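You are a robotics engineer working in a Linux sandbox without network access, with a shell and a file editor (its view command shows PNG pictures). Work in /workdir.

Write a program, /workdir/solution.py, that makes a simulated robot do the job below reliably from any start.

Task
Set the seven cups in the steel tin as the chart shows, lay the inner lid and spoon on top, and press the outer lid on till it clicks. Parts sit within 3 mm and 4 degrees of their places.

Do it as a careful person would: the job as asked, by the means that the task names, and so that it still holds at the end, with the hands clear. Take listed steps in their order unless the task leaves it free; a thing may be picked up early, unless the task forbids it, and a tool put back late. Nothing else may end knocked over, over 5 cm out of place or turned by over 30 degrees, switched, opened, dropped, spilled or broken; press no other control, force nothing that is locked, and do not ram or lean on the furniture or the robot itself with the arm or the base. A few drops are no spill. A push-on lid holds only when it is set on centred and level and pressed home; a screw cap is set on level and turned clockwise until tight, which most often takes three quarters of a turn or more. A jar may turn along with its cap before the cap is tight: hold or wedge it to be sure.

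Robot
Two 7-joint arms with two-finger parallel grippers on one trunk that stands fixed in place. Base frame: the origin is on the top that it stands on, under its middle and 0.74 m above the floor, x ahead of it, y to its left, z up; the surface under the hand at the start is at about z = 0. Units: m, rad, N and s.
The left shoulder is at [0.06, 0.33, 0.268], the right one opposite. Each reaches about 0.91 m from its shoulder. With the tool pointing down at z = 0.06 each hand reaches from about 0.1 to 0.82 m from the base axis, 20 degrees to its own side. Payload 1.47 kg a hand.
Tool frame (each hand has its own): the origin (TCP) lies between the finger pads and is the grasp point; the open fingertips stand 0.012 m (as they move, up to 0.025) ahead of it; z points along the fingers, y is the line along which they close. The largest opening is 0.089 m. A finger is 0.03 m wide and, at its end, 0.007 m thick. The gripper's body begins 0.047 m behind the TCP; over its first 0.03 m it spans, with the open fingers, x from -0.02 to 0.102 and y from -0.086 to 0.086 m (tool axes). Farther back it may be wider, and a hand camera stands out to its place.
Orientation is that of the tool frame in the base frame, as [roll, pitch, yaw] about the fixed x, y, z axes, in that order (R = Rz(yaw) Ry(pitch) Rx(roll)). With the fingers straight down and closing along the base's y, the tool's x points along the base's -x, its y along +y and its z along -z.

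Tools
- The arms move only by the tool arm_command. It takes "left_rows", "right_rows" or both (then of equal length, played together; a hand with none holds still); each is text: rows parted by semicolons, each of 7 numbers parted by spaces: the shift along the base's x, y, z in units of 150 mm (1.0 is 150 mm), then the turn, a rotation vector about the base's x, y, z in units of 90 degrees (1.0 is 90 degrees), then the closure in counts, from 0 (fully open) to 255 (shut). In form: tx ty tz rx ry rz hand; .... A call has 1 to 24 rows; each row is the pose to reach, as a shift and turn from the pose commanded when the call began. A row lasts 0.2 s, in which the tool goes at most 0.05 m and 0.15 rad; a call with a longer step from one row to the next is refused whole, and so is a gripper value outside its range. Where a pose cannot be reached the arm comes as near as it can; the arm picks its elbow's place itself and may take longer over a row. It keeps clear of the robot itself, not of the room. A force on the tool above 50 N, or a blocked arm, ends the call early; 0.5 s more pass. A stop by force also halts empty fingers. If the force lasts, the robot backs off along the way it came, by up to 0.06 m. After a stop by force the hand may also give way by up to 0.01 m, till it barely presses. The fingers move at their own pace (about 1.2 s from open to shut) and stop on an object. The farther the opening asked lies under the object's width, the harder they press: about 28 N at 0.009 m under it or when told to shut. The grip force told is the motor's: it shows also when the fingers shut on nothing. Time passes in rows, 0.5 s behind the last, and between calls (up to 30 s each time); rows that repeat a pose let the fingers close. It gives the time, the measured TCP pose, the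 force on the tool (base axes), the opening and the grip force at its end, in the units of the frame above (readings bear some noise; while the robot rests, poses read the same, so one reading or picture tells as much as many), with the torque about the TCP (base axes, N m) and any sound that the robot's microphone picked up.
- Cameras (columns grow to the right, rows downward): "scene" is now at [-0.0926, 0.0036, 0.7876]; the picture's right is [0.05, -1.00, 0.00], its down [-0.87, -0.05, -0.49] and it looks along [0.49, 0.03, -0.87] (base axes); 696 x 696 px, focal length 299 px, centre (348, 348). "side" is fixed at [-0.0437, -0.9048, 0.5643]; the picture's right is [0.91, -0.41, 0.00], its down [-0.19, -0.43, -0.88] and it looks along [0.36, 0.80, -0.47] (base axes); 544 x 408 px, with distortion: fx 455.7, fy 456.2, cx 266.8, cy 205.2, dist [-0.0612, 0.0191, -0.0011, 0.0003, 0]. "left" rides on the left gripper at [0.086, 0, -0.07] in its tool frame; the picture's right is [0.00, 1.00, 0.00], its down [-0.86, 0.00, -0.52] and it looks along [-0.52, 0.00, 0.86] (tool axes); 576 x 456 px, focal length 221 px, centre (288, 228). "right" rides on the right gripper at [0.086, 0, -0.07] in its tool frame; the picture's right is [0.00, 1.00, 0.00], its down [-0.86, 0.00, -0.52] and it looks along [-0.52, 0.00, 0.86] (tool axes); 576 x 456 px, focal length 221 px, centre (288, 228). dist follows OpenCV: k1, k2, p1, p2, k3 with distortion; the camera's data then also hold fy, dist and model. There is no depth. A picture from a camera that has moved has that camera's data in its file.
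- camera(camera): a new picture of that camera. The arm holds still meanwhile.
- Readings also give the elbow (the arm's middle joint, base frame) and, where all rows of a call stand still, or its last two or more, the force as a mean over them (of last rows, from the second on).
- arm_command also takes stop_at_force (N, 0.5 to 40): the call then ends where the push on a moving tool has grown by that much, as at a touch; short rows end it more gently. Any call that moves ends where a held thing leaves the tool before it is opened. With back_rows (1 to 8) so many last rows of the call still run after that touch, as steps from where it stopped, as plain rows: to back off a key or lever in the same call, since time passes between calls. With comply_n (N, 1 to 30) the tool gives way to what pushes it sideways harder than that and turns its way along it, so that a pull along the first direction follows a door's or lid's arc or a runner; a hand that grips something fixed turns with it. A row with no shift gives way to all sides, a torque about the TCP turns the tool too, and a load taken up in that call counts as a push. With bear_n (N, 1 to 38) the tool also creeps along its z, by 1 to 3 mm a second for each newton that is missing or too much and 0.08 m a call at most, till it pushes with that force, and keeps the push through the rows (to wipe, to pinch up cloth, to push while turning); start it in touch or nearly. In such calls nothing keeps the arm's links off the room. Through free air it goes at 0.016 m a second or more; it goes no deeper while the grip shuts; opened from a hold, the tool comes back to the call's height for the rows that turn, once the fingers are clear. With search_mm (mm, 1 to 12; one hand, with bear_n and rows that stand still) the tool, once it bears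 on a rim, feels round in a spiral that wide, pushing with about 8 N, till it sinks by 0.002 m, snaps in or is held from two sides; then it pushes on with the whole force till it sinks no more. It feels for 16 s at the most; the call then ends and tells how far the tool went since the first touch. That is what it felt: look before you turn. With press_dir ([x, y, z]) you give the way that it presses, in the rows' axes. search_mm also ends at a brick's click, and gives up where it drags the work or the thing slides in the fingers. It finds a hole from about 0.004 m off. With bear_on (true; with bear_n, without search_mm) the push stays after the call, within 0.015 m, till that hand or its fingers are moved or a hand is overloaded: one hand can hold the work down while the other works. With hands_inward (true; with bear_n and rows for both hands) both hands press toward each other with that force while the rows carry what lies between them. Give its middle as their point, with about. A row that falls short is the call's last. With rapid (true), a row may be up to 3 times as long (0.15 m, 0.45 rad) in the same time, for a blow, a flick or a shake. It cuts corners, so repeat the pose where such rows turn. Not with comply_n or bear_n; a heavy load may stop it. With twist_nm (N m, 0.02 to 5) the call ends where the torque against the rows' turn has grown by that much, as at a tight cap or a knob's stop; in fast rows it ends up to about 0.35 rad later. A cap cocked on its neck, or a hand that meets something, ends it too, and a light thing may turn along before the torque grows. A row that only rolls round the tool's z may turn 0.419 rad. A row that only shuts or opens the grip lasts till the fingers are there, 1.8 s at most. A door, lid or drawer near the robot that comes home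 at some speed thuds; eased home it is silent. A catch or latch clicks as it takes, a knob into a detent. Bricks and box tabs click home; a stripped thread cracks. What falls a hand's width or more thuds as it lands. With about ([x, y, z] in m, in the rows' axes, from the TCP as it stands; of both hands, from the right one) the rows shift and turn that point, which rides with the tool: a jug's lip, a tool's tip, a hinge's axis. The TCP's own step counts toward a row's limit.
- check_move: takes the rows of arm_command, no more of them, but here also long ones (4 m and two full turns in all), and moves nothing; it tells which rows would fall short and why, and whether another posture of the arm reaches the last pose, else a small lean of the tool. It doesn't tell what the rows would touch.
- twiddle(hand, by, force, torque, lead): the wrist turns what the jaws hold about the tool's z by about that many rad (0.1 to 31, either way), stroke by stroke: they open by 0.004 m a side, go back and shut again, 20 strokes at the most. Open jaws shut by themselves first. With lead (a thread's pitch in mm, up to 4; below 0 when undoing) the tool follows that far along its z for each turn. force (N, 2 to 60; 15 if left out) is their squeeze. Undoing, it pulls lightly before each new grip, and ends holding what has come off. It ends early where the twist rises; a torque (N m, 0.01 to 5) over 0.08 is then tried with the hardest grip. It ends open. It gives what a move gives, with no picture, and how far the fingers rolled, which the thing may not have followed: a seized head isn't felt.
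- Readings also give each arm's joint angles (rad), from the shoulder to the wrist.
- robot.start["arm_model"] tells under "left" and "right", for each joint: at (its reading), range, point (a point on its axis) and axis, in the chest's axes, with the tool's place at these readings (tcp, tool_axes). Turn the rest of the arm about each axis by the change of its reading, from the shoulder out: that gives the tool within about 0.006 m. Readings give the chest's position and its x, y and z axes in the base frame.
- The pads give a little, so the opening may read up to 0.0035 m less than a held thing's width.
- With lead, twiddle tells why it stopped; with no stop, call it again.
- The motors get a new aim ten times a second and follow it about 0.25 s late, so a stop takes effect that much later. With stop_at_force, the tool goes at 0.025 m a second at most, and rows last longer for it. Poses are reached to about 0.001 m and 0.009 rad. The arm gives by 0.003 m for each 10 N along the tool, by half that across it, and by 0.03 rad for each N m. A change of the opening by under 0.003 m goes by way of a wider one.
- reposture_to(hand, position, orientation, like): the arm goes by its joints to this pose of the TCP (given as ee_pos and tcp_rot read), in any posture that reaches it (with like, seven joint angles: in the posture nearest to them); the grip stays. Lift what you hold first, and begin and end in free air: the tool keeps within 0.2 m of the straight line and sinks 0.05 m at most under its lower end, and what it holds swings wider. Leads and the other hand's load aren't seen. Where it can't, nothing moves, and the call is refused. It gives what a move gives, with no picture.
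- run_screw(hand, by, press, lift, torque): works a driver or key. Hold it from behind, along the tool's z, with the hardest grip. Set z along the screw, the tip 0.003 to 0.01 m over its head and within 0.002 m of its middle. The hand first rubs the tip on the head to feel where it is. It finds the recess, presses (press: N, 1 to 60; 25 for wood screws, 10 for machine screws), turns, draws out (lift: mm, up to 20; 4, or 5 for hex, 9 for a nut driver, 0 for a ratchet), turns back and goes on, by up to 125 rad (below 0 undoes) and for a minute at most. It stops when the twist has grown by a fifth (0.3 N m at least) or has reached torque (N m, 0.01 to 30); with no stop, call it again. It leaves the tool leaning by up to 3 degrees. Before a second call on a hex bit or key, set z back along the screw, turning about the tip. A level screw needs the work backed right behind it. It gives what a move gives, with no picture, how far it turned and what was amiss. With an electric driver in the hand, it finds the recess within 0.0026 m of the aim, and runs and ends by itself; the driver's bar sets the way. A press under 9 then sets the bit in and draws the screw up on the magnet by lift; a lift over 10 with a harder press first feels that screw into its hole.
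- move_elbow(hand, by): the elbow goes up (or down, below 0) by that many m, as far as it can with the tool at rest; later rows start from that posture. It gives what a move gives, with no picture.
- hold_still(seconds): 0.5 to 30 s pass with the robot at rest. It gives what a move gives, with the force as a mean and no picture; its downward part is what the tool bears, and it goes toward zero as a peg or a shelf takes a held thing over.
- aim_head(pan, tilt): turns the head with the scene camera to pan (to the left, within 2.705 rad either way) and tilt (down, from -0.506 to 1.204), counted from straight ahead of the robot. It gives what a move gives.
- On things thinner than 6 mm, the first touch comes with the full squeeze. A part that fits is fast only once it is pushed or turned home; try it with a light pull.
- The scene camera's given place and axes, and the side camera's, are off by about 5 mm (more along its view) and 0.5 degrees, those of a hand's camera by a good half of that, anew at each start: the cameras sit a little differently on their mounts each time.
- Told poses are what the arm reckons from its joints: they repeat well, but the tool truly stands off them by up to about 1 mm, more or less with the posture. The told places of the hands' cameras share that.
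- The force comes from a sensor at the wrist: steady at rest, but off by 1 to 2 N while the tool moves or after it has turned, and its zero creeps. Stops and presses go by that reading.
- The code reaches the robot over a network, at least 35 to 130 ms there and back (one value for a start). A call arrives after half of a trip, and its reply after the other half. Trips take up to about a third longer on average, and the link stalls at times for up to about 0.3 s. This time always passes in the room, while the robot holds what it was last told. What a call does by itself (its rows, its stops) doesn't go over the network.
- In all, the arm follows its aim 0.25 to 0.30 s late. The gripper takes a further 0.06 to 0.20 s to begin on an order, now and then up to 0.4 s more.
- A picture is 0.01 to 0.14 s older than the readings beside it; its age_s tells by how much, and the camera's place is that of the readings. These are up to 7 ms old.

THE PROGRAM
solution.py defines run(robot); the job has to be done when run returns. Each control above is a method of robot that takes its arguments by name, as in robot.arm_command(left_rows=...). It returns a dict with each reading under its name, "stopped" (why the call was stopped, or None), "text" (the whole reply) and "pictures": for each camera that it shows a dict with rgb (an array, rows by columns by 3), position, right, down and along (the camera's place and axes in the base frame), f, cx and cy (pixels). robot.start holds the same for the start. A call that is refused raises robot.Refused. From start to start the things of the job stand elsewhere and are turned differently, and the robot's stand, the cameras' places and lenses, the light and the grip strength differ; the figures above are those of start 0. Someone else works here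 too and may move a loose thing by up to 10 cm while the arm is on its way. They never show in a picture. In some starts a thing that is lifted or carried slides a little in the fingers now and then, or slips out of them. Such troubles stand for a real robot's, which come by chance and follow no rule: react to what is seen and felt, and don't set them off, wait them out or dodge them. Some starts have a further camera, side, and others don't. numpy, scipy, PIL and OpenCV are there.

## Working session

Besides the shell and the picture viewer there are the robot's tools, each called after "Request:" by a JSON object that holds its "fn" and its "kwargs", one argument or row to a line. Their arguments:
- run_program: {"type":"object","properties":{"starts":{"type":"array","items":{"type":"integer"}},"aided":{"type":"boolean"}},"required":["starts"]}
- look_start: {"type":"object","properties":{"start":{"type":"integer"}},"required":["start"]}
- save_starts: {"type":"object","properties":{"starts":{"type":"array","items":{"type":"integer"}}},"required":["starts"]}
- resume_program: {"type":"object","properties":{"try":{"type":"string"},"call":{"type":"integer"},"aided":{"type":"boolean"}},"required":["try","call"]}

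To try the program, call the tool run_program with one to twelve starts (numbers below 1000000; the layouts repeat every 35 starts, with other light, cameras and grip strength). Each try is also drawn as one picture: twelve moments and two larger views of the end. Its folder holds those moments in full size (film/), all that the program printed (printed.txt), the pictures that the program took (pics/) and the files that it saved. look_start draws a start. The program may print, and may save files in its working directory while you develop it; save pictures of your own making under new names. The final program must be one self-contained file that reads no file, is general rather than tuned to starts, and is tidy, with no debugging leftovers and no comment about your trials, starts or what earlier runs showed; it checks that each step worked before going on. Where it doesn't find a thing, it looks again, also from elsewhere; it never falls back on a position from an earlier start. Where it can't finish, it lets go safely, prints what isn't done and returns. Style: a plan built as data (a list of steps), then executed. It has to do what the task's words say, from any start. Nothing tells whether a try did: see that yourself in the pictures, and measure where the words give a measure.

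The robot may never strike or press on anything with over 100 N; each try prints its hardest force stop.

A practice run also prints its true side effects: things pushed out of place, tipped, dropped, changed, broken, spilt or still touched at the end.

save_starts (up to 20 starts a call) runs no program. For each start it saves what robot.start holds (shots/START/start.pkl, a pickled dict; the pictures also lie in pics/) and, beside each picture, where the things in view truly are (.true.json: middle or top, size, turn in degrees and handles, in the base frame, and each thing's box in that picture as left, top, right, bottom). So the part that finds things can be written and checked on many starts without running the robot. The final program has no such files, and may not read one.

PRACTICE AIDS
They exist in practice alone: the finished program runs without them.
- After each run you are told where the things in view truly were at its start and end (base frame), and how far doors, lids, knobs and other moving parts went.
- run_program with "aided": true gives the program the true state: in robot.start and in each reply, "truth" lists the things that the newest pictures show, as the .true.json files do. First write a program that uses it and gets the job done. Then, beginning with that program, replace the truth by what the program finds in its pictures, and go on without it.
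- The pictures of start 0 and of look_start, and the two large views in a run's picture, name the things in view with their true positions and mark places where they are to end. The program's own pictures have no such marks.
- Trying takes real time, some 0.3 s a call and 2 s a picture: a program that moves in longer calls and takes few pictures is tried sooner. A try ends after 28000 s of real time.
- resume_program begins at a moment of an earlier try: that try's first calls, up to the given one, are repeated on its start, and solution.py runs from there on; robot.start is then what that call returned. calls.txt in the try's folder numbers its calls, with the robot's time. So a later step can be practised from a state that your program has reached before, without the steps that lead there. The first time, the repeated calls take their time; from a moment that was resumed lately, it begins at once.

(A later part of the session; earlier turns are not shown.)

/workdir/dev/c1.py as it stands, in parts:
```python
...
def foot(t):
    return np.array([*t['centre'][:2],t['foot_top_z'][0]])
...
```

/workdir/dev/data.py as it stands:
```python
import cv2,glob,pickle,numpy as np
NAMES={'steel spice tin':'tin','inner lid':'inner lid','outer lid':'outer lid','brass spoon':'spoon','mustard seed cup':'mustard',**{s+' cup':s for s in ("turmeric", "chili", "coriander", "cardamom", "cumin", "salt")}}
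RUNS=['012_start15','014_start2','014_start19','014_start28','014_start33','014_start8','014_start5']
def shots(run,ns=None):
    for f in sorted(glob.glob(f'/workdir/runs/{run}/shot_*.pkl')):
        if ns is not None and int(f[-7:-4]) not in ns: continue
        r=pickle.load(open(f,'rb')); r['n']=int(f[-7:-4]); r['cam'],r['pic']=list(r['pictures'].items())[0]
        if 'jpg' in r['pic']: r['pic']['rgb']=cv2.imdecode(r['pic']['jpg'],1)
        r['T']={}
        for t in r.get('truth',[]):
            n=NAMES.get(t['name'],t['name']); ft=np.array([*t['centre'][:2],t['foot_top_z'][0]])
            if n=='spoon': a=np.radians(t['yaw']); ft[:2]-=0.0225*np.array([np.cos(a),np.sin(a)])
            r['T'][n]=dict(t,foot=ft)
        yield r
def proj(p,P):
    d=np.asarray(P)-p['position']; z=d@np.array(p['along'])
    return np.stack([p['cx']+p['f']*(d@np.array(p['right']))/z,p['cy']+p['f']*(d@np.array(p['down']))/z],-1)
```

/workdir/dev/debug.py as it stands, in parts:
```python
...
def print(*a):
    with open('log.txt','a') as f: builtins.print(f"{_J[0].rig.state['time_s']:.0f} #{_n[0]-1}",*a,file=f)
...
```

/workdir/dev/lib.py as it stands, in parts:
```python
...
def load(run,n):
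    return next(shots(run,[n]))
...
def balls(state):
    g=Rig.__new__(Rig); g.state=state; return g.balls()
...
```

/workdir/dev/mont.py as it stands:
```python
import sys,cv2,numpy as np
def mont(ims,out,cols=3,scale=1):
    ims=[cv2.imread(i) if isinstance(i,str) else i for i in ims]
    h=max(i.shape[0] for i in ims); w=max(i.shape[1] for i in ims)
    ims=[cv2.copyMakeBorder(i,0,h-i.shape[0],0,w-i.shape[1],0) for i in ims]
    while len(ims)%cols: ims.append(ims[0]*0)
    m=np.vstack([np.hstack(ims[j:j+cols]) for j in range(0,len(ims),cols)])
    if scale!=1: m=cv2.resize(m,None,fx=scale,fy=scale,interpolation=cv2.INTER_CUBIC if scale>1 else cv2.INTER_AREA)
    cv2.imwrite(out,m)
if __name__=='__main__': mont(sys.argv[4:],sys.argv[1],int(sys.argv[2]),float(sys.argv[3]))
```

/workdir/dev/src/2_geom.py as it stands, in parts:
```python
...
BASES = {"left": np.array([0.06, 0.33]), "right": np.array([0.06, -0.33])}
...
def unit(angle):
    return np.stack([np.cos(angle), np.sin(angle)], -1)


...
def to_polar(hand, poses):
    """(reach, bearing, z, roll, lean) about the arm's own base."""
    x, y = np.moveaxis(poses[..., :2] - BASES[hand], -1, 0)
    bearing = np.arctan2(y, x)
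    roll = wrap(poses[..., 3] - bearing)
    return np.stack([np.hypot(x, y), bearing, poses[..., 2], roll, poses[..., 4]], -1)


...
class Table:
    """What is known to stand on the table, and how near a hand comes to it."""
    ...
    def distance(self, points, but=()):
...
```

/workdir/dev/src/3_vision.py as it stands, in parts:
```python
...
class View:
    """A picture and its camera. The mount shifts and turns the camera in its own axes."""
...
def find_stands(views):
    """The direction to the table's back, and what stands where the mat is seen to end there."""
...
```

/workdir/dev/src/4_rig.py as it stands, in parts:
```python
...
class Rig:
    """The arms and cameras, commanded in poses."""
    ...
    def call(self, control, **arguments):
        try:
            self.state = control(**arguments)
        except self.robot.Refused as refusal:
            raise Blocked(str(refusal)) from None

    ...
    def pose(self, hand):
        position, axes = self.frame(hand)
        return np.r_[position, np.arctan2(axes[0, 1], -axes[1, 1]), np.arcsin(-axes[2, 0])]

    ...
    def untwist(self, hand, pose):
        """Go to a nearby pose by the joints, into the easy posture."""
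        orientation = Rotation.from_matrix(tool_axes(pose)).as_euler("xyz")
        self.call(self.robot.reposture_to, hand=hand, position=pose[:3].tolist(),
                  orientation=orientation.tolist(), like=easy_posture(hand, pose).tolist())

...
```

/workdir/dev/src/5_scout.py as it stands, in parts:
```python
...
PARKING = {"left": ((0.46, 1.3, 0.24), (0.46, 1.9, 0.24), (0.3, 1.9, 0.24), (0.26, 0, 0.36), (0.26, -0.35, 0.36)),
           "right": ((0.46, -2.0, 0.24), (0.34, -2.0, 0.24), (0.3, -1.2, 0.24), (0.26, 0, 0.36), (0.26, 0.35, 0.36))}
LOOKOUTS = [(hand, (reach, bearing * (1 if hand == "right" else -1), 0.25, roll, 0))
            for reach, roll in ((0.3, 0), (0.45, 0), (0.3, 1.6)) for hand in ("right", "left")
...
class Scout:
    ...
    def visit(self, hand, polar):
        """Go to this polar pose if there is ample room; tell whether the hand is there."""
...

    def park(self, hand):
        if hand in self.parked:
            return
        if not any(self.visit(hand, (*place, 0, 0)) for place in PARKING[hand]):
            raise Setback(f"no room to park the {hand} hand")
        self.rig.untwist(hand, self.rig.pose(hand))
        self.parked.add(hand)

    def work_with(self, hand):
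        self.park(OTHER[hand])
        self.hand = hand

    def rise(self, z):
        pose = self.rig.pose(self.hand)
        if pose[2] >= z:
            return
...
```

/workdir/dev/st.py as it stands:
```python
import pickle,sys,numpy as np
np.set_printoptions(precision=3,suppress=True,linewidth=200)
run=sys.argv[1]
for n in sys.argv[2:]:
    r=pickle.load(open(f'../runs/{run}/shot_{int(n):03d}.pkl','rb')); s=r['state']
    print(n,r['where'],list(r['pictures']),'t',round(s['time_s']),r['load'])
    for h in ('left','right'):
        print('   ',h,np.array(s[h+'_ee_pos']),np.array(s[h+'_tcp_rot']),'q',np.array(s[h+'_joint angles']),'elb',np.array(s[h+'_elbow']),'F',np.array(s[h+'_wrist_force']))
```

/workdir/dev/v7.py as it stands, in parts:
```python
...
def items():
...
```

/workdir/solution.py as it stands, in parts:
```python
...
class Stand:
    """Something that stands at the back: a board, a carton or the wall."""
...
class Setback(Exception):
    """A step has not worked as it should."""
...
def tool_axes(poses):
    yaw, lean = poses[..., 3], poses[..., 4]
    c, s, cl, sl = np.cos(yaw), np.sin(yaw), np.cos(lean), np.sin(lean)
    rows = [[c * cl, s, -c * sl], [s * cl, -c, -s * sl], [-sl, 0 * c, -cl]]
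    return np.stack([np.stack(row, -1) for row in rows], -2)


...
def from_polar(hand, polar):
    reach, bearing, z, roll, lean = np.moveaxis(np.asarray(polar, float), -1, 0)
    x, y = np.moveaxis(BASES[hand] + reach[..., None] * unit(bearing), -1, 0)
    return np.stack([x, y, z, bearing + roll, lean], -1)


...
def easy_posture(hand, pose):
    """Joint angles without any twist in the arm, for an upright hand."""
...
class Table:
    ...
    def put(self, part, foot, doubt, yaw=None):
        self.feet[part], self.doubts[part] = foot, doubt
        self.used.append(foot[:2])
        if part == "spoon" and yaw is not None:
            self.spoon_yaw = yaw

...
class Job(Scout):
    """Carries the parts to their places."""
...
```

```bash
cd /workdir/runs/050_start264; ls film; cat printed.txt | head; cd /workdir/dev; cat src/2_geom.py
```

```text
00_0s.png
01_94s.png
02_287s.png
03_361s.png
04_402s.png
05_443s.png
06_484s.png
07_505s.png
08_526s.png
09_546s.png
10_571s.png
11_589s.png

# ---------------------------------------------------------------- arm geometry

BASES = {"left": np.array([0.06, 0.33]), "right": np.array([0.06, -0.33])}
OTHER = {"left": "right", "right": "left"}
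SHOULDER_Z, UPPER_ARM, FOREARM, WRIST_OFFSET, HAND = 0.268, 0.2977, 0.3512, 0.076, 0.247
CAMERA_OUT = 0.086      # from the hand's axis to its camera
WIDE_OPEN = 0.0888
HOVER_Z = 0.14          # of an empty hand on its way
CARRY_Z = 0.079         # of a held part's foot on its way


def wrap(angle):
    return (angle + np.pi) % (2 * np.pi) - np.pi


def unit(angle):
    return np.stack([np.cos(angle), np.sin(angle)], -1)


def lifted(xy, z):
    return np.insert(xy, 2, z, axis=-1)


def tool_axes(poses):
    yaw, lean = poses[..., 3], poses[..., 4]
    c, s, cl, sl = np.cos(yaw), np.sin(yaw), np.cos(lean), np.sin(lean)
    rows = [[c * cl, s, -c * sl], [s * cl, -c, -s * sl], [-sl, 0 * c, -cl]]
    return np.stack([np.stack(row, -1) for row in rows], -2)


def at_height(poses, z):
    result = poses.copy()
    result[..., 2] = z
    return result


def to_polar(hand, poses):
    """(reach, bearing, z, roll, lean) about the arm's own base."""
    x, y = np.moveaxis(poses[..., :2] - BASES[hand], -1, 0)
    bearing = np.arctan2(y, x)
    roll = wrap(poses[..., 3] - bearing)
    return np.stack([np.hypot(x, y), bearing, poses[..., 2], roll, poses[..., 4]], -1)


def from_polar(hand, polar):
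    reach, bearing, z, roll, lean = np.moveaxis(np.asarray(polar, float), -1, 0)
    x, y = np.moveaxis(BASES[hand] + reach[..., None] * unit(bearing), -1, 0)
    return np.stack([x, y, z, bearing + roll, lean], -1)


def line(start, goal, pace):
    """Poses on the straight way to the goal, pace apart at most."""
    change = np.r_[goal[:3] - start[:3], wrap(goal[3:] - start[3:])]
    rows = max(np.linalg.norm(change[:3]) / pace, np.linalg.norm(change[3:]) / 0.1)
    return start + change * np.linspace(0, 1, int(rows) + 2)[1:, None]


def sweep(hand, stations):
    """Poses on the way round the arm's base through these polar stations."""
    legs = []
    for a, b in zip(stations, stations[1:]):
        d = b - a
        rows = max(np.linalg.norm([d[0], d[1] * max(a[0], b[0]), d[2]]) / 0.035,
                   np.hypot(d[1] + d[3], d[4]) / 0.125)
        legs.append(a + d * np.linspace(0, 1, int(rows) + 2)[1:, None])
    return from_polar(hand, np.vstack(legs))


def wrist_place(hand, poses):
    """Reach, bearing and height of the wrist from the shoulder."""
    wrist = poses[..., :3] - HAND * tool_axes(poses)[..., 2] - np.r_[BASES[hand], SHOULDER_Z]
    x, y, z = np.moveaxis(wrist, -1, 0)
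    return np.hypot(x, y), np.arctan2(y, x), z


def in_reach(hand, poses):
    reach, _, z = wrist_place(hand, poses)
    return (reach > 0.222) & (np.hypot(reach - WRIST_OFFSET, z) < 0.637)


def arm_angles(hand, poses):
    """Bearing, upper arm's lean and elbow's bend, with the elbow straight up."""
    reach, bearing, z = wrist_place(hand, poses)
    span = np.clip(np.hypot(reach - WRIST_OFFSET, z), 0.06, 0.648)
    at_shoulder = np.arccos((UPPER_ARM**2 + span**2 - FOREARM**2) / (2 * UPPER_ARM * span))
    bend = np.arccos((span**2 - UPPER_ARM**2 - FOREARM**2) / (2 * UPPER_ARM * FOREARM))
    return bearing, np.arctan2(reach - WRIST_OFFSET, z) - at_shoulder, bend


def easy_posture(hand, pose):
    """Joint angles without any twist in the arm, for an upright hand."""
    bearing, lean, bend = arm_angles(hand, pose)
    shoulder, elbow = lean - 0.177, bend + 0.4
    sign = -1 if hand == "left" else 1
    return np.array([sign * bearing, shoulder, 0, elbow, 0, np.pi - shoulder - elbow,
                     sign * wrap(bearing - pose[3])])


def hand_balls(opening):
    """Balls (x, y, z, radius) in the tool frame that cover the hand and the wrist."""
    half = opening / 2
    balls = [(0.092, 0, -0.08, 0.024), (0.06, 0, -0.105, 0.012), (-0.045, 0, -0.1, 0.028),
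             (0, 0, -0.17, 0.045), (0, 0, -0.24, 0.055)]
    for side in (-1, 1):
        balls += [(x, side * (half + 0.0035), z, 0.005)
                  for x, z in product((-0.011, 0, 0.011), (0.017, 0.003))]
        balls += [(0, side * (half + out), z, radius) for out, z, radius in (
            (0.008, 0.002, 0.007), (0.008, -0.02, 0.013), (0.022, -0.036, 0.012), (0.035, -0.055, 0.013))]
        balls += [(0, side * 0.028, -0.075, 0.032), (0, side * 0.02, -0.12, 0.04)]
    return np.array(balls)


def hand_at(poses, opening):
    """Middles and radii of those balls for a hand at these poses."""
    balls = hand_balls(opening)
    return poses[..., None, :3] + balls[:, :3] @ np.swapaxes(tool_axes(poses), -1, -2), balls[:, 3]


def grip_poses(part, foot, hold, yaws, lean):
    """Poses that hold an upright part; a leaning hand turns about the ends of its pads."""
    poses = np.array([(*foot, yaw, lean) for yaw in yaws])
    poses[:, 2] += hold - 0.018 + (0 if part in SPICES else 0.014 * abs(np.sin(lean)))
    poses[:, :3] -= 0.018 * tool_axes(poses)[..., 2]
    return poses


def room_for(part):
    return SPOON_LENGTH if part == "spoon" else SHAPES[part].radius


class Table:
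    """What is known to stand on the table, and how near a hand comes to it."""

    def __init__(self):
        self.feet = {}          # part -> middle of its foot (the spoon's: of its bowl)
        self.doubts = {}        # part -> how far off that may be
        self.spoon_yaw = 0.0    # from the bowl to the handle
        self.stands = []
        self.used = list(BASES.values())    # all places at which something has stood
        self.shunned = [((0, 0), 0.18), *((base, 0.24) for base in BASES.values())]     # circles to stand nothing in

    def put(self, part, foot, doubt, yaw=None):
        self.feet[part], self.doubts[part] = foot, doubt
        self.used.append(foot[:2])
        if part == "spoon" and yaw is not None:
            self.spoon_yaw = yaw

    def taken(self, part, foot):
        """Whether another part is known to stand on the table where this one would."""
        return any(np.linalg.norm((foot - there)[:2]) < 0.6 * (SHAPES[part].radius + SHAPES[other].radius)
                   for other, there in self.feet.items() if other != part and there[2] < 0.002)

    def drums(self, but):
        """(x, y, inner radius, outer radius, top) of everything that is round."""
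        drums = [(0, 0, -1, 0.058, 0.13), (-0.09, 0, -1, 0.06, 0.9)]
        for base in BASES.values():
            drums += [(*base, -1, 0.064, 0.02), (*base, -1, 0.052, 0.33), (*base - (0.075, 0), -1, 0.03, 0.05)]
        for part, (x, y, z) in self.feet.items():
            shape = SHAPES[part]
            if part in but:
                continue
            drums.append((x, y, shape.radius - 0.002 if part == "tin" else -1, shape.radius, z + shape.rim))
            if part == "spoon":
                drums += [(*((x, y) + along * unit(self.spoon_yaw)), -1, 0.009, z + shape.top)
                          for along in (0.02, 0.035, 0.05)]
            elif shape.top > shape.rim:
                drums.append((x, y, -1, shape.width / 2, z + shape.top))
        return drums

    def distance(self, points, but=()):
        xy, z = points[..., :2], points[..., 2]
        least = np.full(z.shape, np.inf)
        for x, y, inner, outer, top in self.drums(but):
            radius = np.hypot(xy[..., 0] - x, xy[..., 1] - y)
            least = np.minimum(least, np.maximum(np.maximum(radius - outer, inner - radius), z - top))
        for stand in self.stands:
            behind = (xy - stand.foot) @ unit(stand.back)
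            beside = np.abs((xy - stand.foot) @ unit(stand.back + np.pi / 2)) - stand.length / 2
            before = z * np.sin(stand.lean) - behind * np.cos(stand.lean)
            least = np.minimum(least, np.maximum(np.maximum(before, beside), z - stand.height))
        return least

    def clearance(self, hand, poses, opening, but=(), load=None):
        """For each pose, the least gap round the hand, the elbow and a load."""
        points, radii = hand_at(poses, opening)
        gap = (self.distance(points, but) - radii).min(-1)
        bearing, lean, _ = arm_angles(hand, poses)
        elbow = np.concatenate([BASES[hand] + UPPER_ARM * np.sin(lean)[..., None] * unit(bearing),
                                SHOULDER_Z + UPPER_ARM * np.cos(lean)[..., None]], -1)
        gap = np.minimum(gap, self.distance(elbow, but) - 0.075)
        if load:
            ring = lifted(room_for(load.part) * unit(np.arange(16) * np.pi / 8), -load.hold)
            gap = np.minimum(gap, self.distance(poses[..., None, :3] + ring, but).min(-1))
        return gap

    def clear_paths(self, hand, start, goal, opening, load=None):
        """Paths that keep off everything, the shortest first."""
        def gaps(poses):
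            return self.clearance(hand, poses, opening, [load.part] if load else [], load)

        def detour(via):
            (reach, _), bearing, lift = via
            place = BASES[hand] + reach * unit(bearing)
            return np.linalg.norm(place - start[:2]) + np.linalg.norm(place - goal[:2]) + 3 * lift

        a, b = to_polar(hand, start), to_polar(hand, goal)
        reaches = ((0.25, 0), (0.33, 0), (0.42, 0), a[[0, 4]], b[[0, 4]])
        ways = [[a, b]]
        for (reach, lean), bearing, lift in sorted(product(reaches, np.arange(-1.5, 1.6, 0.3), (0, 0.08)), key=detour):
            z = max(a[2], b[2]) + lift
            turning = [np.array([reach, bearing, z, end[3], lean]) for end in (a, b)]
            ways.append([a, at_height(a, z), *turning, at_height(b, z), b] if lift else [a, *turning, b])
        needed = min(0.009, gaps(np.array([start, goal])).min() - 0.003)
        for path in (sweep(hand, way) for way in ways):
            if in_reach(hand, path[2:]).all() and gaps(path).min() > needed:
                yield path

    def free_spots(self, part, near):
        """Places between the things on the table with room for the part, the nearest first."""
        if "tin" not in self.feet:      # it could be anywhere
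            return []
        grid = np.array(list(product(np.arange(0, 0.7, 0.025), np.arange(-0.7, 0.7, 0.025), [-0.05])))
        grid = grid[Delaunay(self.used).find_simplex(grid[:, :2]) >= 0]
        for middle, least in [*self.shunned, (self.feet["tin"][:2], 0.1)]:
            grid = grid[np.linalg.norm(grid[:, :2] - middle, axis=1) > least]
        spots = grid[self.distance(grid, [part]) > room_for(part) + 0.025] * [1, 1, 0]
        return sorted(spots, key=lambda spot: np.linalg.norm(spot[:2] - near[:2]))
```

View /workdir/runs/050_start264/film/02_287s.png

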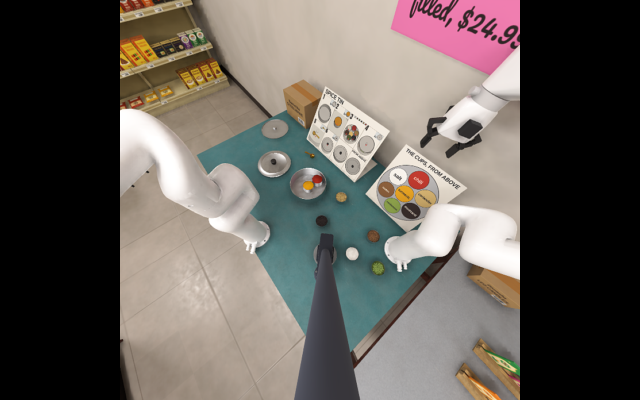

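```bash
cd /workdir/dev; cat show2.py; cat py; grep -n "def find_stands" -A75 src/3_vision.py
```

```text
from lib import *
import sys
ims=[]
for a in sys.argv[1:]:
    run,n=a.split(':'); r=load(run,int(n)); v=view_of(run,r)
    im=r['pic']['rgb'][...,::-1].copy(); m=v.mat>.5
    pass
    im=cv2.resize(im,(576,456)); cv2.putText(im,f"{a} {r['cam']} {r['where']}",(5,18),0,.6,(0,255,255),2); ims.append(im)
mont(ims,'../view/a.png',min(len(ims),3 if len(ims)>4 else 2))
#!/bin/bash
ulimit -v 3000000; export OPENBLAS_NUM_THREADS=1 OMP_NUM_THREADS=1 MALLOC_ARENA_MAX=2; exec timeout 500 python "$@"
245:def find_stands(views):
246-    """The direction to the table's back, and what stands where the mat is seen to end there."""
247-    bare = bare_mat(views)
248-    _, (length, width), angle = cv2.minAreaRect(np.float32(bare * 1000))
249-    up = wrap(2 * np.radians(angle) + np.pi * (length > width)) / 2
250-    axes = unit(np.array([up, up + np.pi / 2]))
251-    backs, lefts = axes @ bare.T
252-    wall, columns = np.percentile(backs, 99.8), np.arange(-1.4, 1.4, 0.005)
253-    ends = np.full(len(columns), wall - 0.2)
254-    for k, left in enumerate(columns):      # the mat ends at its first long gap; it may show again behind a board
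255-        strip = np.sort(backs[(lefts <= left) & (lefts > left - 0.005) & (backs > wall - 0.32)])
256-        if len(strip):
257-            ends[k] = strip[np.diff(strip, append=np.inf) > 0.1][0]
258-    ends = median_filter(ends, 27) - 0.01
259-    corners = cv2.approxPolyDP(np.float32(np.c_[ends, columns] * 1000), 6, False)[:, 0] / 1000 @ axes
260-    edges = [(a, b) for a, b in zip(corners, corners[1:]) if (b - a) @ axes[1] > 0.8 * np.linalg.norm(b - a)]
261-    return up, [Stand(wall * axes[0], up, 5, 5), *(stand_on(a, b, views, bare) for a, b in edges)]
262-
263-
264-def chart_readings(view, stand):
265-    """(misfit, spices) for each place along a leaning stand at which the chart might be."""
266-    left = lifted(unit(stand.back + np.pi / 2), 0)
267-    slope = lifted(np.sin(stand.lean) * unit(stand.back), np.cos(stand.lean))
268-    discs = np.vstack([(0, 0), 0.083 * unit(np.arange(6) * np.pi / 3)]) + (0.138, 0)
269-    marks = (discs[:, None] + 0.021 * unit(np.arange(16) * np.pi / 8)) @ np.array([slope, left])
270-    for along in np.arange(-stand.length / 2, stand.length / 2, 0.01):
271-        points = lifted(stand.foot, 0) + along * left + marks
272-        shown = view.sample(view.open, points).min(1) > 0.5
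273-        if shown.sum() >= 6:
274-            misfits = np.ones((7, 7)) * 0.3
275-            misfits[shown] = np.median(spice_misfit(view.tints(points)[shown], CHART_TINTS), axis=1)
276-            rows, spices = linear_sum_assignment(misfits)
277-            yield np.sqrt((misfits[rows, spices]**2).mean()), [SPICES[k] for k in spices]
278-
279-
280-def read_chart(views, stands):
281-    """The spices on the chart: the middle one, then the ring anticlockwise from the top; or None."""
282-    readings = [reading for view, stand in product(views, stands) if stand.lean
283-                for reading in chart_readings(view, stand)]
284-    misfit, spices = min(readings, default=(1, None))
285-    return spices if misfit < 0.2 else None
286-
287-
288-# -- measuring a part whose place is roughly known
289-
290-@dataclass
291-class Rim:
292-    middle: np.ndarray
293-    radius: float
294-    share: float            # of the circle in view that shows as an edge
295-    pixels: np.ndarray
296-
297-
298-def salt_on_mat(part, middle):
299-    return part == "salt" and middle[2] < CUP.rim + 0.002
300-
301-
302-def rim_edges(view, middle, radii, angles, part):
303-    """How strongly each radius at each angle looks like the outer edge of a steel rim."""
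304-    fan = unit(angles[:, None] + np.linspace(-0.025, 0.025, 5)).reshape(-1, 2)
305-    strip = view.sample(view.rgb, middle + lifted(radii[:, None, None] * fan, 0), cv2.BORDER_REPLICATE)
306-    strip = strip.reshape(len(radii), len(angles), -1, 3).mean(2)
307-    step = radii[1] - radii[0]
308-    per_pixel = view.pixel_size(middle) / step
309-    slope = gaussian_filter1d(strip, 0.6 * per_pixel, axis=0, order=1, mode="nearest") * per_pixel
310-    edges = np.clip(-slope[..., 0], 0, None)        # the red falls from the rim outward
311-    if salt_on_mat(part, middle):                   # and it falls more than the green
312-        edges = np.clip(slope[..., 1] - 2 * slope[..., 0], 0, None)
313-    elif part in SPICES and part != "salt":         # the blue rises from the spice to the rim
314-        edges += np.clip(np.roll(slope[..., 2], round(RIM_WIDTH / step), axis=0), 0, None)
315-    elif part == "outer lid":                       # its lip shows on the camera's side
316-        x, y, _ = view.position - middle
317-        edges[:, np.cos(angles - np.arctan2(y, x)) > 0.77] = 0
318-    return edges
319-
320-
```

```bash
cd /workdir/dev; cat lib.py; ls ../runs | wc -l; du -sh ../runs; ls ../runs | sed 's/_start.*//' | sort | uniq -c | tail -20
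```

```text
import glob
exec(''.join(open(f).read() for f in sorted(glob.glob('/workdir/dev/src/*.py'))))
from data import *
from mont import mont
np.set_printoptions(precision=2, suppress=True, linewidth=190)
def load(run,n):
    return next(shots(run,[n]))
MM=pickle.load(open('/workdir/dev/mounts.pkl','rb'))
def view_of(run,r): return View(r['pic'],r['mount'] if 'mount' in r else MM.get((run,r['cam']),np.zeros(6)),balls(r['state']))
def crop(v,px,c,half,scale,label=''):
    x,y=np.clip(np.round(c).astype(int),half,np.array(v.rgb.shape[1::-1])-half)-half
    im=cv2.resize(v.picture['rgb'][y:y+2*half,x:x+2*half,::-1],None,fx=scale,fy=scale,interpolation=cv2.INTER_CUBIC)
    for p in px: cv2.circle(im,tuple(np.round((p-[x,y]+.5)*scale-.5).astype(int).tolist()),1,(255,0,255),-1)
    cv2.putText(im,label,(5,16),0,.55,(0,255,255),2); return im

def balls(state):
    g=Rig.__new__(Rig); g.state=state; return g.balls()
def overlay(v):
    im=v.picture['rgb'][...,::-1].astype('f4'); im[v.open<.5]=im[v.open<.5]*.6+(0,0,90); im[v.mat>.5]=im[v.mat>.5]*.7+(0,70,0); return im.clip(0,255).astype('u1')
198
9.6G	../runs
      1 031
      1 032
     12 033
      1 034
      1 035
     12 036
      1 037
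      1 038
     12 039
     12 040
      3 041
      3 042
      4 043
      6 044
      4 045
      4 046
     12 047
     12 048
      2 049
      4 050
```

```bash
cd /workdir/dev; cat data.py; ls ../shots | wc -l; ls ../shots/19 ../shots/19/pics 2>/dev/null | head -20; grep -l "STOP" ../runs/*/log.txt | head; grep -h "STOP" ../runs/*/log.txt | cut -c1-150 | sed 's/^[0-9]* #[0-9]* //' | sort | uniq -c
```

```text
import cv2,glob,pickle,numpy as np
NAMES={'steel spice tin':'tin','inner lid':'inner lid','outer lid':'outer lid','brass spoon':'spoon','mustard seed cup':'mustard',**{s+' cup':s for s in ("turmeric", "chili", "coriander", "cardamom", "cumin", "salt")}}
RUNS=['012_start15','014_start2','014_start19','014_start28','014_start33','014_start8','014_start5']
def shots(run,ns=None):
    for f in sorted(glob.glob(f'/workdir/runs/{run}/shot_*.pkl')):
        if ns is not None and int(f[-7:-4]) not in ns: continue
        r=pickle.load(open(f,'rb')); r['n']=int(f[-7:-4]); r['cam'],r['pic']=list(r['pictures'].items())[0]
        if 'jpg' in r['pic']: r['pic']['rgb']=cv2.imdecode(r['pic']['jpg'],1)
        r['T']={}
        for t in r.get('truth',[]):
            n=NAMES.get(t['name'],t['name']); ft=np.array([*t['centre'][:2],t['foot_top_z'][0]])
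            if n=='spoon': a=np.radians(t['yaw']); ft[:2]-=0.0225*np.array([np.cos(a),np.sin(a)])
            r['T'][n]=dict(t,foot=ft)
        yield r
def proj(p,P):
    d=np.asarray(P)-p['position']; z=d@np.array(p['along'])
    return np.stack([p['cx']+p['f']*(d@np.array(p['right']))/z,p['cy']+p['f']*(d@np.array(p['down']))/z],-1)
75
../shots/19:
pics
start.pkl

../shots/19/pics:
000_left.json
000_left.png
000_left.true.json
000_right.json
000_right.png
000_right.true.json
000_scene.json
000_scene.png
000_scene.true.json
000_side.json
000_side.png
000_side.true.json
../runs/050_start264/log.txt
      1 STOP stopped (right hand): the arm was blocked (forearm on something outside); the commanded pose is now 
```

```bash
cd /workdir/dev; cat > parkroom.py <<'E'
from lib import *
import os,re
seen={}
for d in sorted(glob.glob('../runs/*_start*')):
    run=os.path.basename(d); n=int(run.split('start')[1])
    fs=sorted(glob.glob(d+'/shot_*.pkl'))
    if len(fs)<60 or (n%35 in seen and n%35!=19): continue
    seen[n%35]=1
    rs=list(shots(run,range(8)))
    views=[View(r['pic'],np.zeros(6),balls(r['state'])) for r in rs]
    up,stands=find_stands(views)
    T=Table(); T.stands=stands
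    wall=stands[0].foot@unit(up)
    out=f"{run:14s} L{n%35:2d} up {np.degrees(up):5.0f} wall {wall:.2f}"
    s=rs[-1]['state']
    for h in BASES:
        p=np.array(s[h+'_ee_pos']); g=Rig.__new__(Rig); g.state=s
        pol=to_polar(h,g.pose(h))
        T2=Table(); T2.stands=stands[1:]
        out+=f" | {h} {pol[0]:.2f} {pol[1]:5.2f} wall {wall-p[:2]@unit(up):.2f} stands {T2.distance(p[None]*[1,1,.7])[0]:.2f}"
    # greatest twist
    tw={h:0 for h in BASES}
    for f in fs[::2]:
        st=pickle.load(open(f,'rb'))['state']; g=Rig.__new__(Rig); g.state=st
        for h in BASES: tw[h]=max(tw[h],abs(st[h+'_joint angles'][2]))
    print(out,'q3',{h:round(v,1) for h,v in tw.items()},flush=True)
E
./py parkroom.py
```

```text
012_start15    L15 up     0 wall 0.67 | left 0.33 -1.04 wall 0.44 stands 0.18 | right 0.34 -2.00 wall 0.75 stands 0.28 q3 {'left': 1.1, 'right': 1.8}
012_start19    L19 up   -44 wall 0.58 | left 0.34 -0.65 wall 0.42 stands 0.23 | right 0.26  0.35 wall 0.19 stands 0.10 q3 {'left': 1.2, 'right': 2.6}
012_start33    L33 up     0 wall 0.65 | left 0.38 -1.04 wall 0.40 stands 0.19 | right 0.34 -2.00 wall 0.73 stands 0.28 q3 {'left': 1.9, 'right': 2.2}
012_start8     L 8 up    -0 wall 0.72 | left 0.51 -1.13 wall 0.44 stands 0.21 | right 0.34 -2.00 wall 0.80 stands 0.28 q3 {'left': 1.2, 'right': 2.1}
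014_start19    L19 up   -44 wall 0.58 | left 0.34 -0.65 wall 0.42 stands 0.23 | right 0.26  0.35 wall 0.19 stands 0.10 q3 {'left': 1.3, 'right': 2.5}
014_start2     L 2 up     0 wall 0.72 | left 0.54 -1.15 wall 0.45 stands 0.21 | right 0.34 -2.00 wall 0.80 stands 0.28 q3 {'left': 2.7, 'right': 1.0}
014_start28    L28 up     0 wall 0.71 | left 0.49 -1.41 wall 0.57 stands 0.13 | right 0.34 -2.00 wall 0.79 stands 0.28 q3 {'left': 1.1, 'right': 1.0}
014_start5     L 5 up    -0 wall 0.73 | left 0.39 -1.19 wall 0.53 stands 0.15 | right 0.34 -2.00 wall 0.81 stands 0.28 q3 {'left': 2.1, 'right': 1.3}
016_start31    L31 up     0 wall 0.68 | left 0.46 -1.16 wall 0.43 stands 0.20 | right 0.34 -2.00 wall 0.76 stands 0.28 q3 {'left': 1.8, 'right': 1.3}
017_start47    L12 up     0 wall 0.73 | left 0.34 -0.83 wall 0.44 stands 0.24 | right 0.34 -2.00 wall 0.81 stands 0.28 q3 {'left': 1.2, 'right': 2.6}
017_start54    L19 up   -44 wall 0.57 | left 0.35 -0.69 wall 0.41 stands 0.22 | right 0.26  0.35 wall 0.19 stands 0.10 q3 {'left': 1.2, 'right': 2.5}
020_start140   L 0 up     0 wall 0.73 | left 0.42 -1.21 wall 0.52 stands 0.16 | right 0.34 -2.00 wall 0.81 stands 0.28 q3 {'left': 1.7, 'right': 2.2}
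020_start141   L 1 up     0 wall 0.72 | left 0.52 -0.89 wall 0.34 stands 0.14 | right 0.34 -2.00 wall 0.80 stands 0.28 q3 {'left': 1.5, 'right': 1.7}
020_start143   L 3 up    -0 wall 0.72 | left 0.31 -0.72 wall 0.43 stands 0.24 | right 0.34 -2.00 wall 0.80 stands 0.28 q3 {'left': 1.1, 'right': 2.2}
020_start144   L 4 up     0 wall 0.73 | left 0.35 -0.90 wall 0.44 stands 0.23 | right 0.34 -2.00 wall 0.81 stands 0.28 q3 {'left': 2.1, 'right': 2.0}
020_start146   L 6 up    -0 wall 0.71 | left 0.62 -1.21 wall 0.43 stands 0.17 | right 0.34 -2.00 wall 0.80 stands 0.28 q3 {'left': 1.1, 'right': 0.9}
020_start54    L19 up   -44 wall 0.57 | left 0.35 -0.69 wall 0.41 stands 0.22 | right 0.26  0.35 wall 0.19 stands 0.10 q3 {'left': 2.2, 'right': 2.6}
026_start147   L 7 up     0 wall 0.72 | left 0.40 -1.05 wall 0.46 stands 0.21 | right 0.46 -2.00 wall 0.85 stands 0.40 q3 {'left': 2.3, 'right': 2.3}
026_start149   L 9 up     0 wall 0.67 | left 0.35 -1.14 wall 0.46 stands 0.15 | right 0.46 -2.00 wall 0.80 stands 0.40 q3 {'left': 2.3, 'right': 2.1}
026_start150   L10 up    -0 wall 0.73 | left 0.44 -0.96 wall 0.43 stands 0.23 | right 0.46 -2.00 wall 0.86 stands 0.40 q3 {'left': 1.4, 'right': 1.2}
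026_start151   L11 up     0 wall 0.73 | left 0.38 -0.95 wall 0.45 stands 0.22 | right 0.46 -2.00 wall 0.86 stands 0.39 q3 {'left': 1.1, 'right': 2.2}
026_start153   L13 up     0 wall 0.72 | left 0.45 -1.01 wall 0.42 stands 0.23 | right 0.46 -2.00 wall 0.85 stands 0.40 q3 {'left': 2.2, 'right': 1.0}
026_start154   L14 up     0 wall 0.72 | left 0.64 -1.19 wall 0.42 stands 0.19 | right 0.46 -2.00 wall 0.85 stands 0.40 q3 {'left': 2.7, 'right': 2.0}
026_start156   L16 up    -0 wall 0.72 | left 0.34 -0.92 wall 0.45 stands 0.21 | right 0.46 -2.00 wall 0.85 stands 0.40 q3 {'left': 1.0, 'right': 3.0}
026_start157   L17 up     1 wall 0.71 | left 0.27 -0.73 wall 0.45 stands 0.20 | right 0.46 -2.00 wall 0.85 stands 0.40 q3 {'left': 2.3, 'right': 2.5}
027_start158   L18 up     0 wall 0.72 | left 0.27 -0.67 wall 0.45 stands 0.21 | right 0.46 -2.00 wall 0.85 stands 0.40 q3 {'left': 1.2, 'right': 2.4}
027_start159   L19 up   -45 wall 0.57 | left 0.34 -0.65 wall 0.43 stands 0.23 | right 0.26  0.35 wall 0.19 stands 0.10 q3 {'left': 2.3, 'right': 2.6}
027_start160   L20 up    -0 wall 0.72 | left 0.43 -1.04 wall 0.44 stands 0.22 | right 0.46 -2.00 wall 0.85 stands 0.40 q3 {'left': 0.8, 'right': 1.4}
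027_start161   L21 up     0 wall 0.71 | left 0.42 -1.21 wall 0.50 stands 0.16 | right 0.46 -2.00 wall 0.84 stands 0.40 q3 {'left': 1.1, 'right': 2.2}
027_start162   L22 up    -0 wall 0.68 | left 0.47 -1.22 wall 0.45 stands 0.19 | right 0.46 -2.00 wall 0.81 stands 0.40 q3 {'left': 2.0, 'right': 0.9}
027_start163   L23 up     0 wall 0.74 | left 0.37 -0.87 wall 0.44 stands 0.24 | right 0.46 -2.00 wall 0.87 stands 0.40 q3 {'left': 2.2, 'right': 2.5}
027_start164   L24 up    -0 wall 0.72 | left 0.44 -1.14 wall 0.48 stands 0.19 | right 0.46 -2.00 wall 0.85 stands 0.40 q3 {'left': 1.4, 'right': 0.9}
027_start165   L25 up     0 wall 0.72 | left 0.51 -0.96 wall 0.37 stands 0.19 | right 0.46 -2.00 wall 0.85 stands 0.40 q3 {'left': 2.1, 'right': 1.0}
027_start166   L26 up     0 wall 0.74 | left 0.38 -1.08 wall 0.50 stands 0.18 | right 0.46 -2.00 wall 0.87 stands 0.40 q3 {'left': 2.0, 'right': 2.1}
027_start167   L27 up     0 wall 0.72 | left 0.32 -0.99 wall 0.48 stands 0.19 | right 0.46 -2.00 wall 0.85 stands 0.40 q3 {'left': 0.9, 'right': 1.7}
027_start169   L29 up    -0 wall 0.72 | left 0.32 -0.93 wall 0.47 stands 0.20 | right 0.46 -2.00 wall 0.85 stands 0.40 q3 {'left': 2.4, 'right': 2.9}
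028_start170   L30 up     0 wall 0.72 | left 0.43 -0.98 wall 0.42 stands 0.23 | right 0.46 -2.00 wall 0.85 stands 0.40 q3 {'left': 2.1, 'right': 1.8}
028_start172   L32 up    -1 wall 0.72 | left 0.37 -0.87 wall 0.42 stands 0.17 | right 0.46 -2.00 wall 0.84 stands 0.40 q3 {'left': 2.0, 'right': 2.3}
028_start174   L34 up    -1 wall 0.69 | left 0.50 -1.14 wall 0.43 stands 0.23 | right 0.46 -2.00 wall 0.82 stands 0.40 q3 {'left': 2.4, 'right': 1.2}
033_start194   L19 up   -45 wall 0.57 | left 0.34 -0.65 wall 0.43 stands 0.23 | right 0.26  0.35 wall 0.19 stands 0.10 q3 {'left': 1.3, 'right': 2.5}
050_start264   L19 up   -45 wall 0.57 | left 0.34 -0.66 wall 0.42 stands 0.23 | right 0.26  0.35 wall 0.19 stands 0.10 q3 {'left': 1.3, 'right': 2.5}
```

```bash
cd /workdir/dev; for r in 012_start19 017_start54 027_start159 033_start194 050_start264; do ./py st.py $r 0 3 | cut -c1-170; done; grep -n "untwist" src/*.py
```

```text
0 draw_in ['left'] t 4 None
    left [0.332 0.373 0.3  ] [-3.138  0.002 -3.14 ] q [-0.899 -0.845  0.499  2.421  0.372  1.504  2.566] elb [-0.038  0.167  0.497] F [ 0.1  0.3 -0.1]
    right [ 0.314 -0.135  0.299] [-3.141  0.     3.138] q [ 0.559 -0.546  0.075  2.337  0.042  1.351 -2.524] elb [-0.033 -0.384  0.546] F [-0.2  0.1 -0.2]
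3 survey ['left'] t 20 None
    left [0.19  0.665 0.22 ] [ 3.141 -0.002  1.201] q [-1.187 -0.367 -0.012  2.428 -0.005  1.077  0.005] elb [0.038 0.279 0.56 ] F [ 1.9 -1.1  0.4]
    right [ 0.298 -0.147  0.3  ] [3.14  0.    0.654] q [ 0.654 -0.616  0.002  2.382  0.     1.375  0.002] elb [-0.041 -0.407  0.537] F [ 1.8 -0.9 -0.2]
0 _s ['left'] t 0 None
    left [0.447 0.425 0.353] [-3.14   0.     3.142] q [-1.206 -0.405  0.77   1.95   0.279  1.494  2.642] elb [0.065 0.241 0.552] F [0. 0. 0.]
    right [0.463 0.007 0.298] [-3.14  -0.002  3.14 ] q [ 0.536  0.162  0.176  1.644 -0.03   1.339 -2.423] elb [ 0.14  -0.272  0.549] F [0. 0. 0.]
3 survey ['scene'] t 13 None
    left [0.351 0.402 0.3  ] [ 3.142 -0.002  0.241] q [-0.241 -0.621 -0.002  2.386 -0.002  1.374  0.   ] elb [-0.064  0.3    0.537] F [ 0.7 -1.   0.5]
    right [ 0.29  -0.137  0.3  ] [3.136 0.    0.7  ] q [ 0.679 -0.616  0.016  2.382  0.005  1.377 -0.01 ] elb [-0.039 -0.409  0.537] F [-2.9 -2.8  4.9]
0 _s ['left'] t 0 None
    left [0.426 0.481 0.349] [-3.142  0.    -3.142] q [-0.949 -0.318  0.464  1.979  0.141  1.45   2.62 ] elb [0.052 0.278 0.561] F [0. 0. 0.]
    right [0.462 0.031 0.255] [ 3.142  0.    -3.141] q [ 0.567  0.225  0.187  1.686 -0.044  1.234 -2.377] elb [ 0.152 -0.26   0.542] F [0. 0. 0.]
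3 survey ['scene'] t 13 None
    left [0.337 0.445 0.3  ] [-3.14  -0.005  0.395] q [-0.37  -0.621 -0.016  2.388 -0.012  1.372  0.014] elb [-0.06   0.284  0.537] F [-0.1 -0.2 -0.1]
    right [ 0.283 -0.13   0.3  ] [3.14  0.    0.731] q [ 0.707 -0.618  0.019  2.384  0.009  1.375 -0.009] elb [-0.037 -0.412  0.537] F [ 1.8 -2.4  2.6]
0 _s ['left'] t 0 None
    left [0.431 0.474 0.276] [-3.142  0.     3.14 ] q [-1.154 -0.354  0.682  2.175  0.234  1.255  2.566] elb [0.065 0.258 0.557] F [0. 0. 0.]
    right [0.5   0.009 0.317] [-3.142  0.002 -3.14 ] q [ 0.4    0.284  0.316  1.442 -0.089  1.429 -2.428] elb [ 0.173 -0.265  0.535] F [0. 0. 0.]
3 survey ['scene'] t 13 None
    left [0.34  0.439 0.3  ] [3.138 0.    0.374] q [-0.365 -0.618 -0.005  2.384  0.     1.375  0.003] elb [-0.059  0.285  0.537] F [ 3.  -0.2 -1.8]
    right [ 0.297 -0.146  0.3  ] [3.141 0.    0.658] q [ 0.658 -0.618  0.     2.384  0.     1.375  0.   ] elb [-0.04  -0.408  0.537] F [5.2 2.8 0.5]
0 survey ['left'] t 0 None
    left [0.345 0.408 0.334] [-3.141  0.    -3.142] q [-0.812 -0.688  0.374  2.283  0.234  1.513  2.611] elb [-0.028  0.209  0.525] F [0. 0. 0.]
    right [0.462 0.031 0.262] [ 3.142  0.    -3.14 ] q [ 0.611  0.218  0.136  1.674 -0.031  1.251 -2.389] elb [ 0.149 -0.259  0.543] F [0. 0. 0.]
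3 look ['scene'] t 13 None
    left [0.349 0.409 0.3  ] [ 3.14  -0.002  0.267] q [-0.244 -0.62  -0.017  2.386 -0.009  1.375  0.009] elb [-0.064  0.3    0.537] F [ 0.6 -0.7  0.6]
    right [ 0.283 -0.129  0.3  ] [ 3.138 -0.002  0.736] q [ 0.712 -0.62   0.017  2.386  0.007  1.375 -0.01 ] elb [-0.037 -0.413  0.537] F [-0.2 -0.7 -0.1]
src/4_rig.py:88:    def untwist(self, hand, pose):
src/5_scout.py:55:        self.rig.untwist(hand, self.rig.pose(hand))
src/5_scout.py:157:            self.rig.untwist(hand, from_polar(hand, [0.3, bearing, 0.3, 0, 0]))
```

```bash
cd /workdir/dev; python3 - <<'E'
p='src/4_rig.py'; s=open(p).read()
old=s[s.index("    def untwist("):s.index("    def balls(")]
new='''    def untwist(self, hand, pose):
        """Go to a nearby pose by the joints, into the easy posture. An arm that is stopped goes back."""
        start = self.pose(hand), self.state[f"{hand}_joint angles"]
        for goal, joints in ((pose, easy_posture(hand, pose)), start):
            orientation = Rotation.from_matrix(tool_axes(goal)).as_euler("xyz")
            self.call(self.robot.reposture_to, hand=hand, position=goal[:3].tolist(),
                      orientation=orientation.tolist(), like=[float(angle) for angle in joints])
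            if not self.state["stopped"]:
                return
        raise Setback(self.state["stopped"])

'''
open(p,'w').write(s.replace(old,new))
p='src/5_scout.py'; s=open(p).read()
old=s[s.index("    def park("):s.index("    def work_with(")]
new='''    def park(self, hand):
        """Move the hand out of the way; the arm is untwisted where its swing cannot reach the wall."""
        if hand in self.parked:
            return
        wall = self.table.stands[0]
        places = [(*place, 0, 0) for place in PARKING[hand]]
        roomy = [place for place in (*places, (*INBOARD[hand], 0, 0))
                 if (wall.foot - from_polar(hand, place)[:2]) @ unit(wall.back) > SWING]
        if any(self.visit(hand, place) for place in roomy):
            self.rig.untwist(hand, self.rig.pose(hand))
        if not any(self.visit(hand, place) for place in places):
            raise Setback(f"no room to park the {hand} hand")
        self.parked.add(hand)

'''
s=s.replace(old,new)
s=s.replace('''LOOKOUTS = ''','''INBOARD = {"left": (0.3, -0.9, 0.33), "right": (0.3, 0.9, 0.33)}
SWING = 0.29            # how far from its place a hand may get while the arm untwists
LOOKOUTS = ''',1)
open(p,'w').write(s)
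E
sed -n 1,15p src/5_scout.py
cat > harness_park.py <<'E'

def run(robot):
    job=Job(robot); r=job.rig
    import glob
    up=np.radians(-44.6)
    d=pickle.load(open('/workdir/dev/park_state.pkl','rb')) if False else None
    job.up=up
    job.table.stands=[Stand(np.array(f),b,l,h,le) for f,b,l,h,le in STANDS]
    for p,f in FEET.items(): job.table.put(p,np.array(f),0.003)
    job.parked={'left'}
    def show(): builtins.print(round(r.state['time_s']),np.round(to_polar('right',r.pose('right')),2).tolist(),r.state['right_joint angles'],r.state['right_elbow'],r.state['stopped'])
    oc=Rig.call
    def c(self,control,**a): oc(self,control,**a); builtins.print(control.__name__ if hasattr(control,'__name__') else '',end=' '); show()
    Rig.call=c
    show(); job.park('right'); 
E
cat > mkpark.py <<'E'
from lib import *
run='050_start264'
rs=list(shots(run,range(8)))
views=[View(r['pic'],np.zeros(6),balls(r['state'])) for r in rs]
up,stands=find_stands(views)
r=load(run,21)
print('STANDS=',[(s.foot.tolist(),float(s.back),float(s.length),float(s.height),float(s.lean)) for s in stands])
print('FEET=',{p:f.tolist() for p,f in r['feet'].items()})
E
./py mkpark.py > park_data.py; cat src/*.py debug.py park_data.py harness_park.py > ../solution.py; cut -c1-400 park_data.py
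```

```text
# ---------------------------------------------------------------- getting about and looking

PARKING = {"left": ((0.46, 1.3, 0.24), (0.46, 1.9, 0.24), (0.3, 1.9, 0.24), (0.26, 0, 0.36), (0.26, -0.35, 0.36)),
           "right": ((0.46, -2.0, 0.24), (0.34, -2.0, 0.24), (0.3, -1.2, 0.24), (0.26, 0, 0.36), (0.26, 0.35, 0.36))}
INBOARD = {"left": (0.3, -0.9, 0.33), "right": (0.3, 0.9, 0.33)}
SWING = 0.29            # how far from its place a hand may get while the arm untwists
LOOKOUTS = [(hand, (reach, bearing * (1 if hand == "right" else -1), 0.25, roll, 0))
            for reach, roll in ((0.3, 0), (0.45, 0), (0.3, 1.6)) for hand in ("right", "left")
            for bearing in (-0.5, 0.3, 1.1, 1.8, -1.3)]


class Scout:
    """Moves the hands through free air and keeps track of what stands where."""
STANDS= [([0.4088237695035327, -0.40344451231500916], -0.7787757472937757, 5.0, 5.0, 0.0), ([-0.36731969474368903, -0.8909652814408128], -0.7787757472937759, 1.1756511219103372, 0.275, 0.5235987755982988), ([0.08913464768027568, -0.4989068579626765], -0.778775747293776, 0.10499999761581422, 0.275, 0.5235987755982988), ([0.11943567324114886, -0.4456333106187904], -0.24302687728383374, 0.22210685685
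FEET= {'spoon': [0.5552931433139976, 0.13077557427046488, 0.0], 'cumin': [0.10500000000000037, -0.20750000000001478, 0.0], 'salt': [0.017500000000000293, -0.11500000000001676, 0.0], 'cardamom': [-0.027499999999999747, -0.2250000000000144, 0.0], 'coriander': [0.2875000000000006, -0.05250000000001809, 0.0], 'inner lid': [0.7475000000000009, 0.4074999999999721, 0.0], 'mustard': [0.1475000000000004, 0
```

Request:
{"fn": "resume_program", "kwargs": {
  "try": "050_start264",
  "call": 85,
  "aided": true
}}

```text
start 264: the program ran to its end; ended at 132 s after 5 calls; force stops 0; side effects: none; picture: runs/051_start264/film.png
truly, at the start (base frame, m): steel spice tin middle [0.333, 0.121, 0.032], turned -136.0 degrees; turmeric cup middle [0.154, -0.114, 0.018], turned -40.0 degrees; chili cup middle [0.02, 0.183, 0.018], turned 44.0 degrees; coriander cup middle [0.286, -0.054, 0.018], turned -137.0 degrees; mustard seed cup middle [0.149, 0.031, 0.018], turned 117.0 degrees; cardamom cup middle [-0.029, -0.226, 0.018], turned 157.0 degrees; cumin cup middle [0.104, -0.21, 0.018], turned -62.0 degrees; salt cup middle [0.017, -0.117, 0.018], turned -6.0 degrees; inner lid middle [0.75, 0.403, 0.01], turned 46.0 degrees; brass spoon middle [0.563, 0.149, 0.007], turned 57.0 degrees; outer lid middle [0.472, 0.341, 0.018], turned -102.0 degrees; leaflet middle [0.611, -0.034, 0.133], turned -133.0 degrees; spice chart middle [0.309, -0.346, 0.133], turned -134.0 degrees
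truly, at the end (base frame, m): steel spice tin middle [0.333, 0.121, 0.032], turned -136.0 degrees; turmeric cup middle [0.319, 0.095, 0.022], turned -39.0 degrees; chili cup middle [0.02, 0.183, 0.018], turned 44.0 degrees; coriander cup middle [0.286, -0.054, 0.018], turned -137.0 degrees; mustard seed cup middle [0.149, 0.031, 0.018], turned 117.0 degrees; cardamom cup middle [-0.029, -0.226, 0.018], turned 157.0 degrees; cumin cup middle [0.104, -0.21, 0.018], turned -62.0 degrees; salt cup middle [0.017, -0.117, 0.018], turned -6.0 degrees; inner lid middle [0.75, 0.403, 0.01], turned 46.0 degrees; brass spoon middle [0.563, 0.149, 0.007], turned 57.0 degrees; outer lid middle [0.472, 0.341, 0.018], turned -102.0 degrees; spice chart middle [0.309, -0.346, 0.133], turned -134.0 degrees
122 [0.53, 1.03, 0.14, -0.0, 0.0] [-1.372, -0.403, 2.32, 1.929, 0.36, 0.963, -0.25] [0.0679, -0.177, 0.5229] None
call 125 [0.3, 0.9, 0.33, -0.0, -0.0] [-1.426, 0.766, 2.595, 2.279, -0.367, 1.545, 0.41] [0.1119, -0.495, 0.51] None
call 129 [0.3, 0.9, 0.33, -0.0, -0.01] [0.867, -0.618, 0.026, 2.302, 0.014, 1.45, -0.014] [-0.0229, -0.4261, 0.537] None
call 132 [0.26, -0.0, 0.36, 0.0, -0.0] [0.428, -0.77, -0.262, 2.274, -0.178, 1.616, 0.229] [-0.087, -0.412, 0.514] None
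```

```bash
cd /workdir/dev; cat src/*.py debug.py > ../solution.py; python3 -c "import ast;ast.parse(open('../solution.py').read())"; df -h /workdir | tail -1
```

```text
/dev/vda        252G   12G   70G  15% /
```

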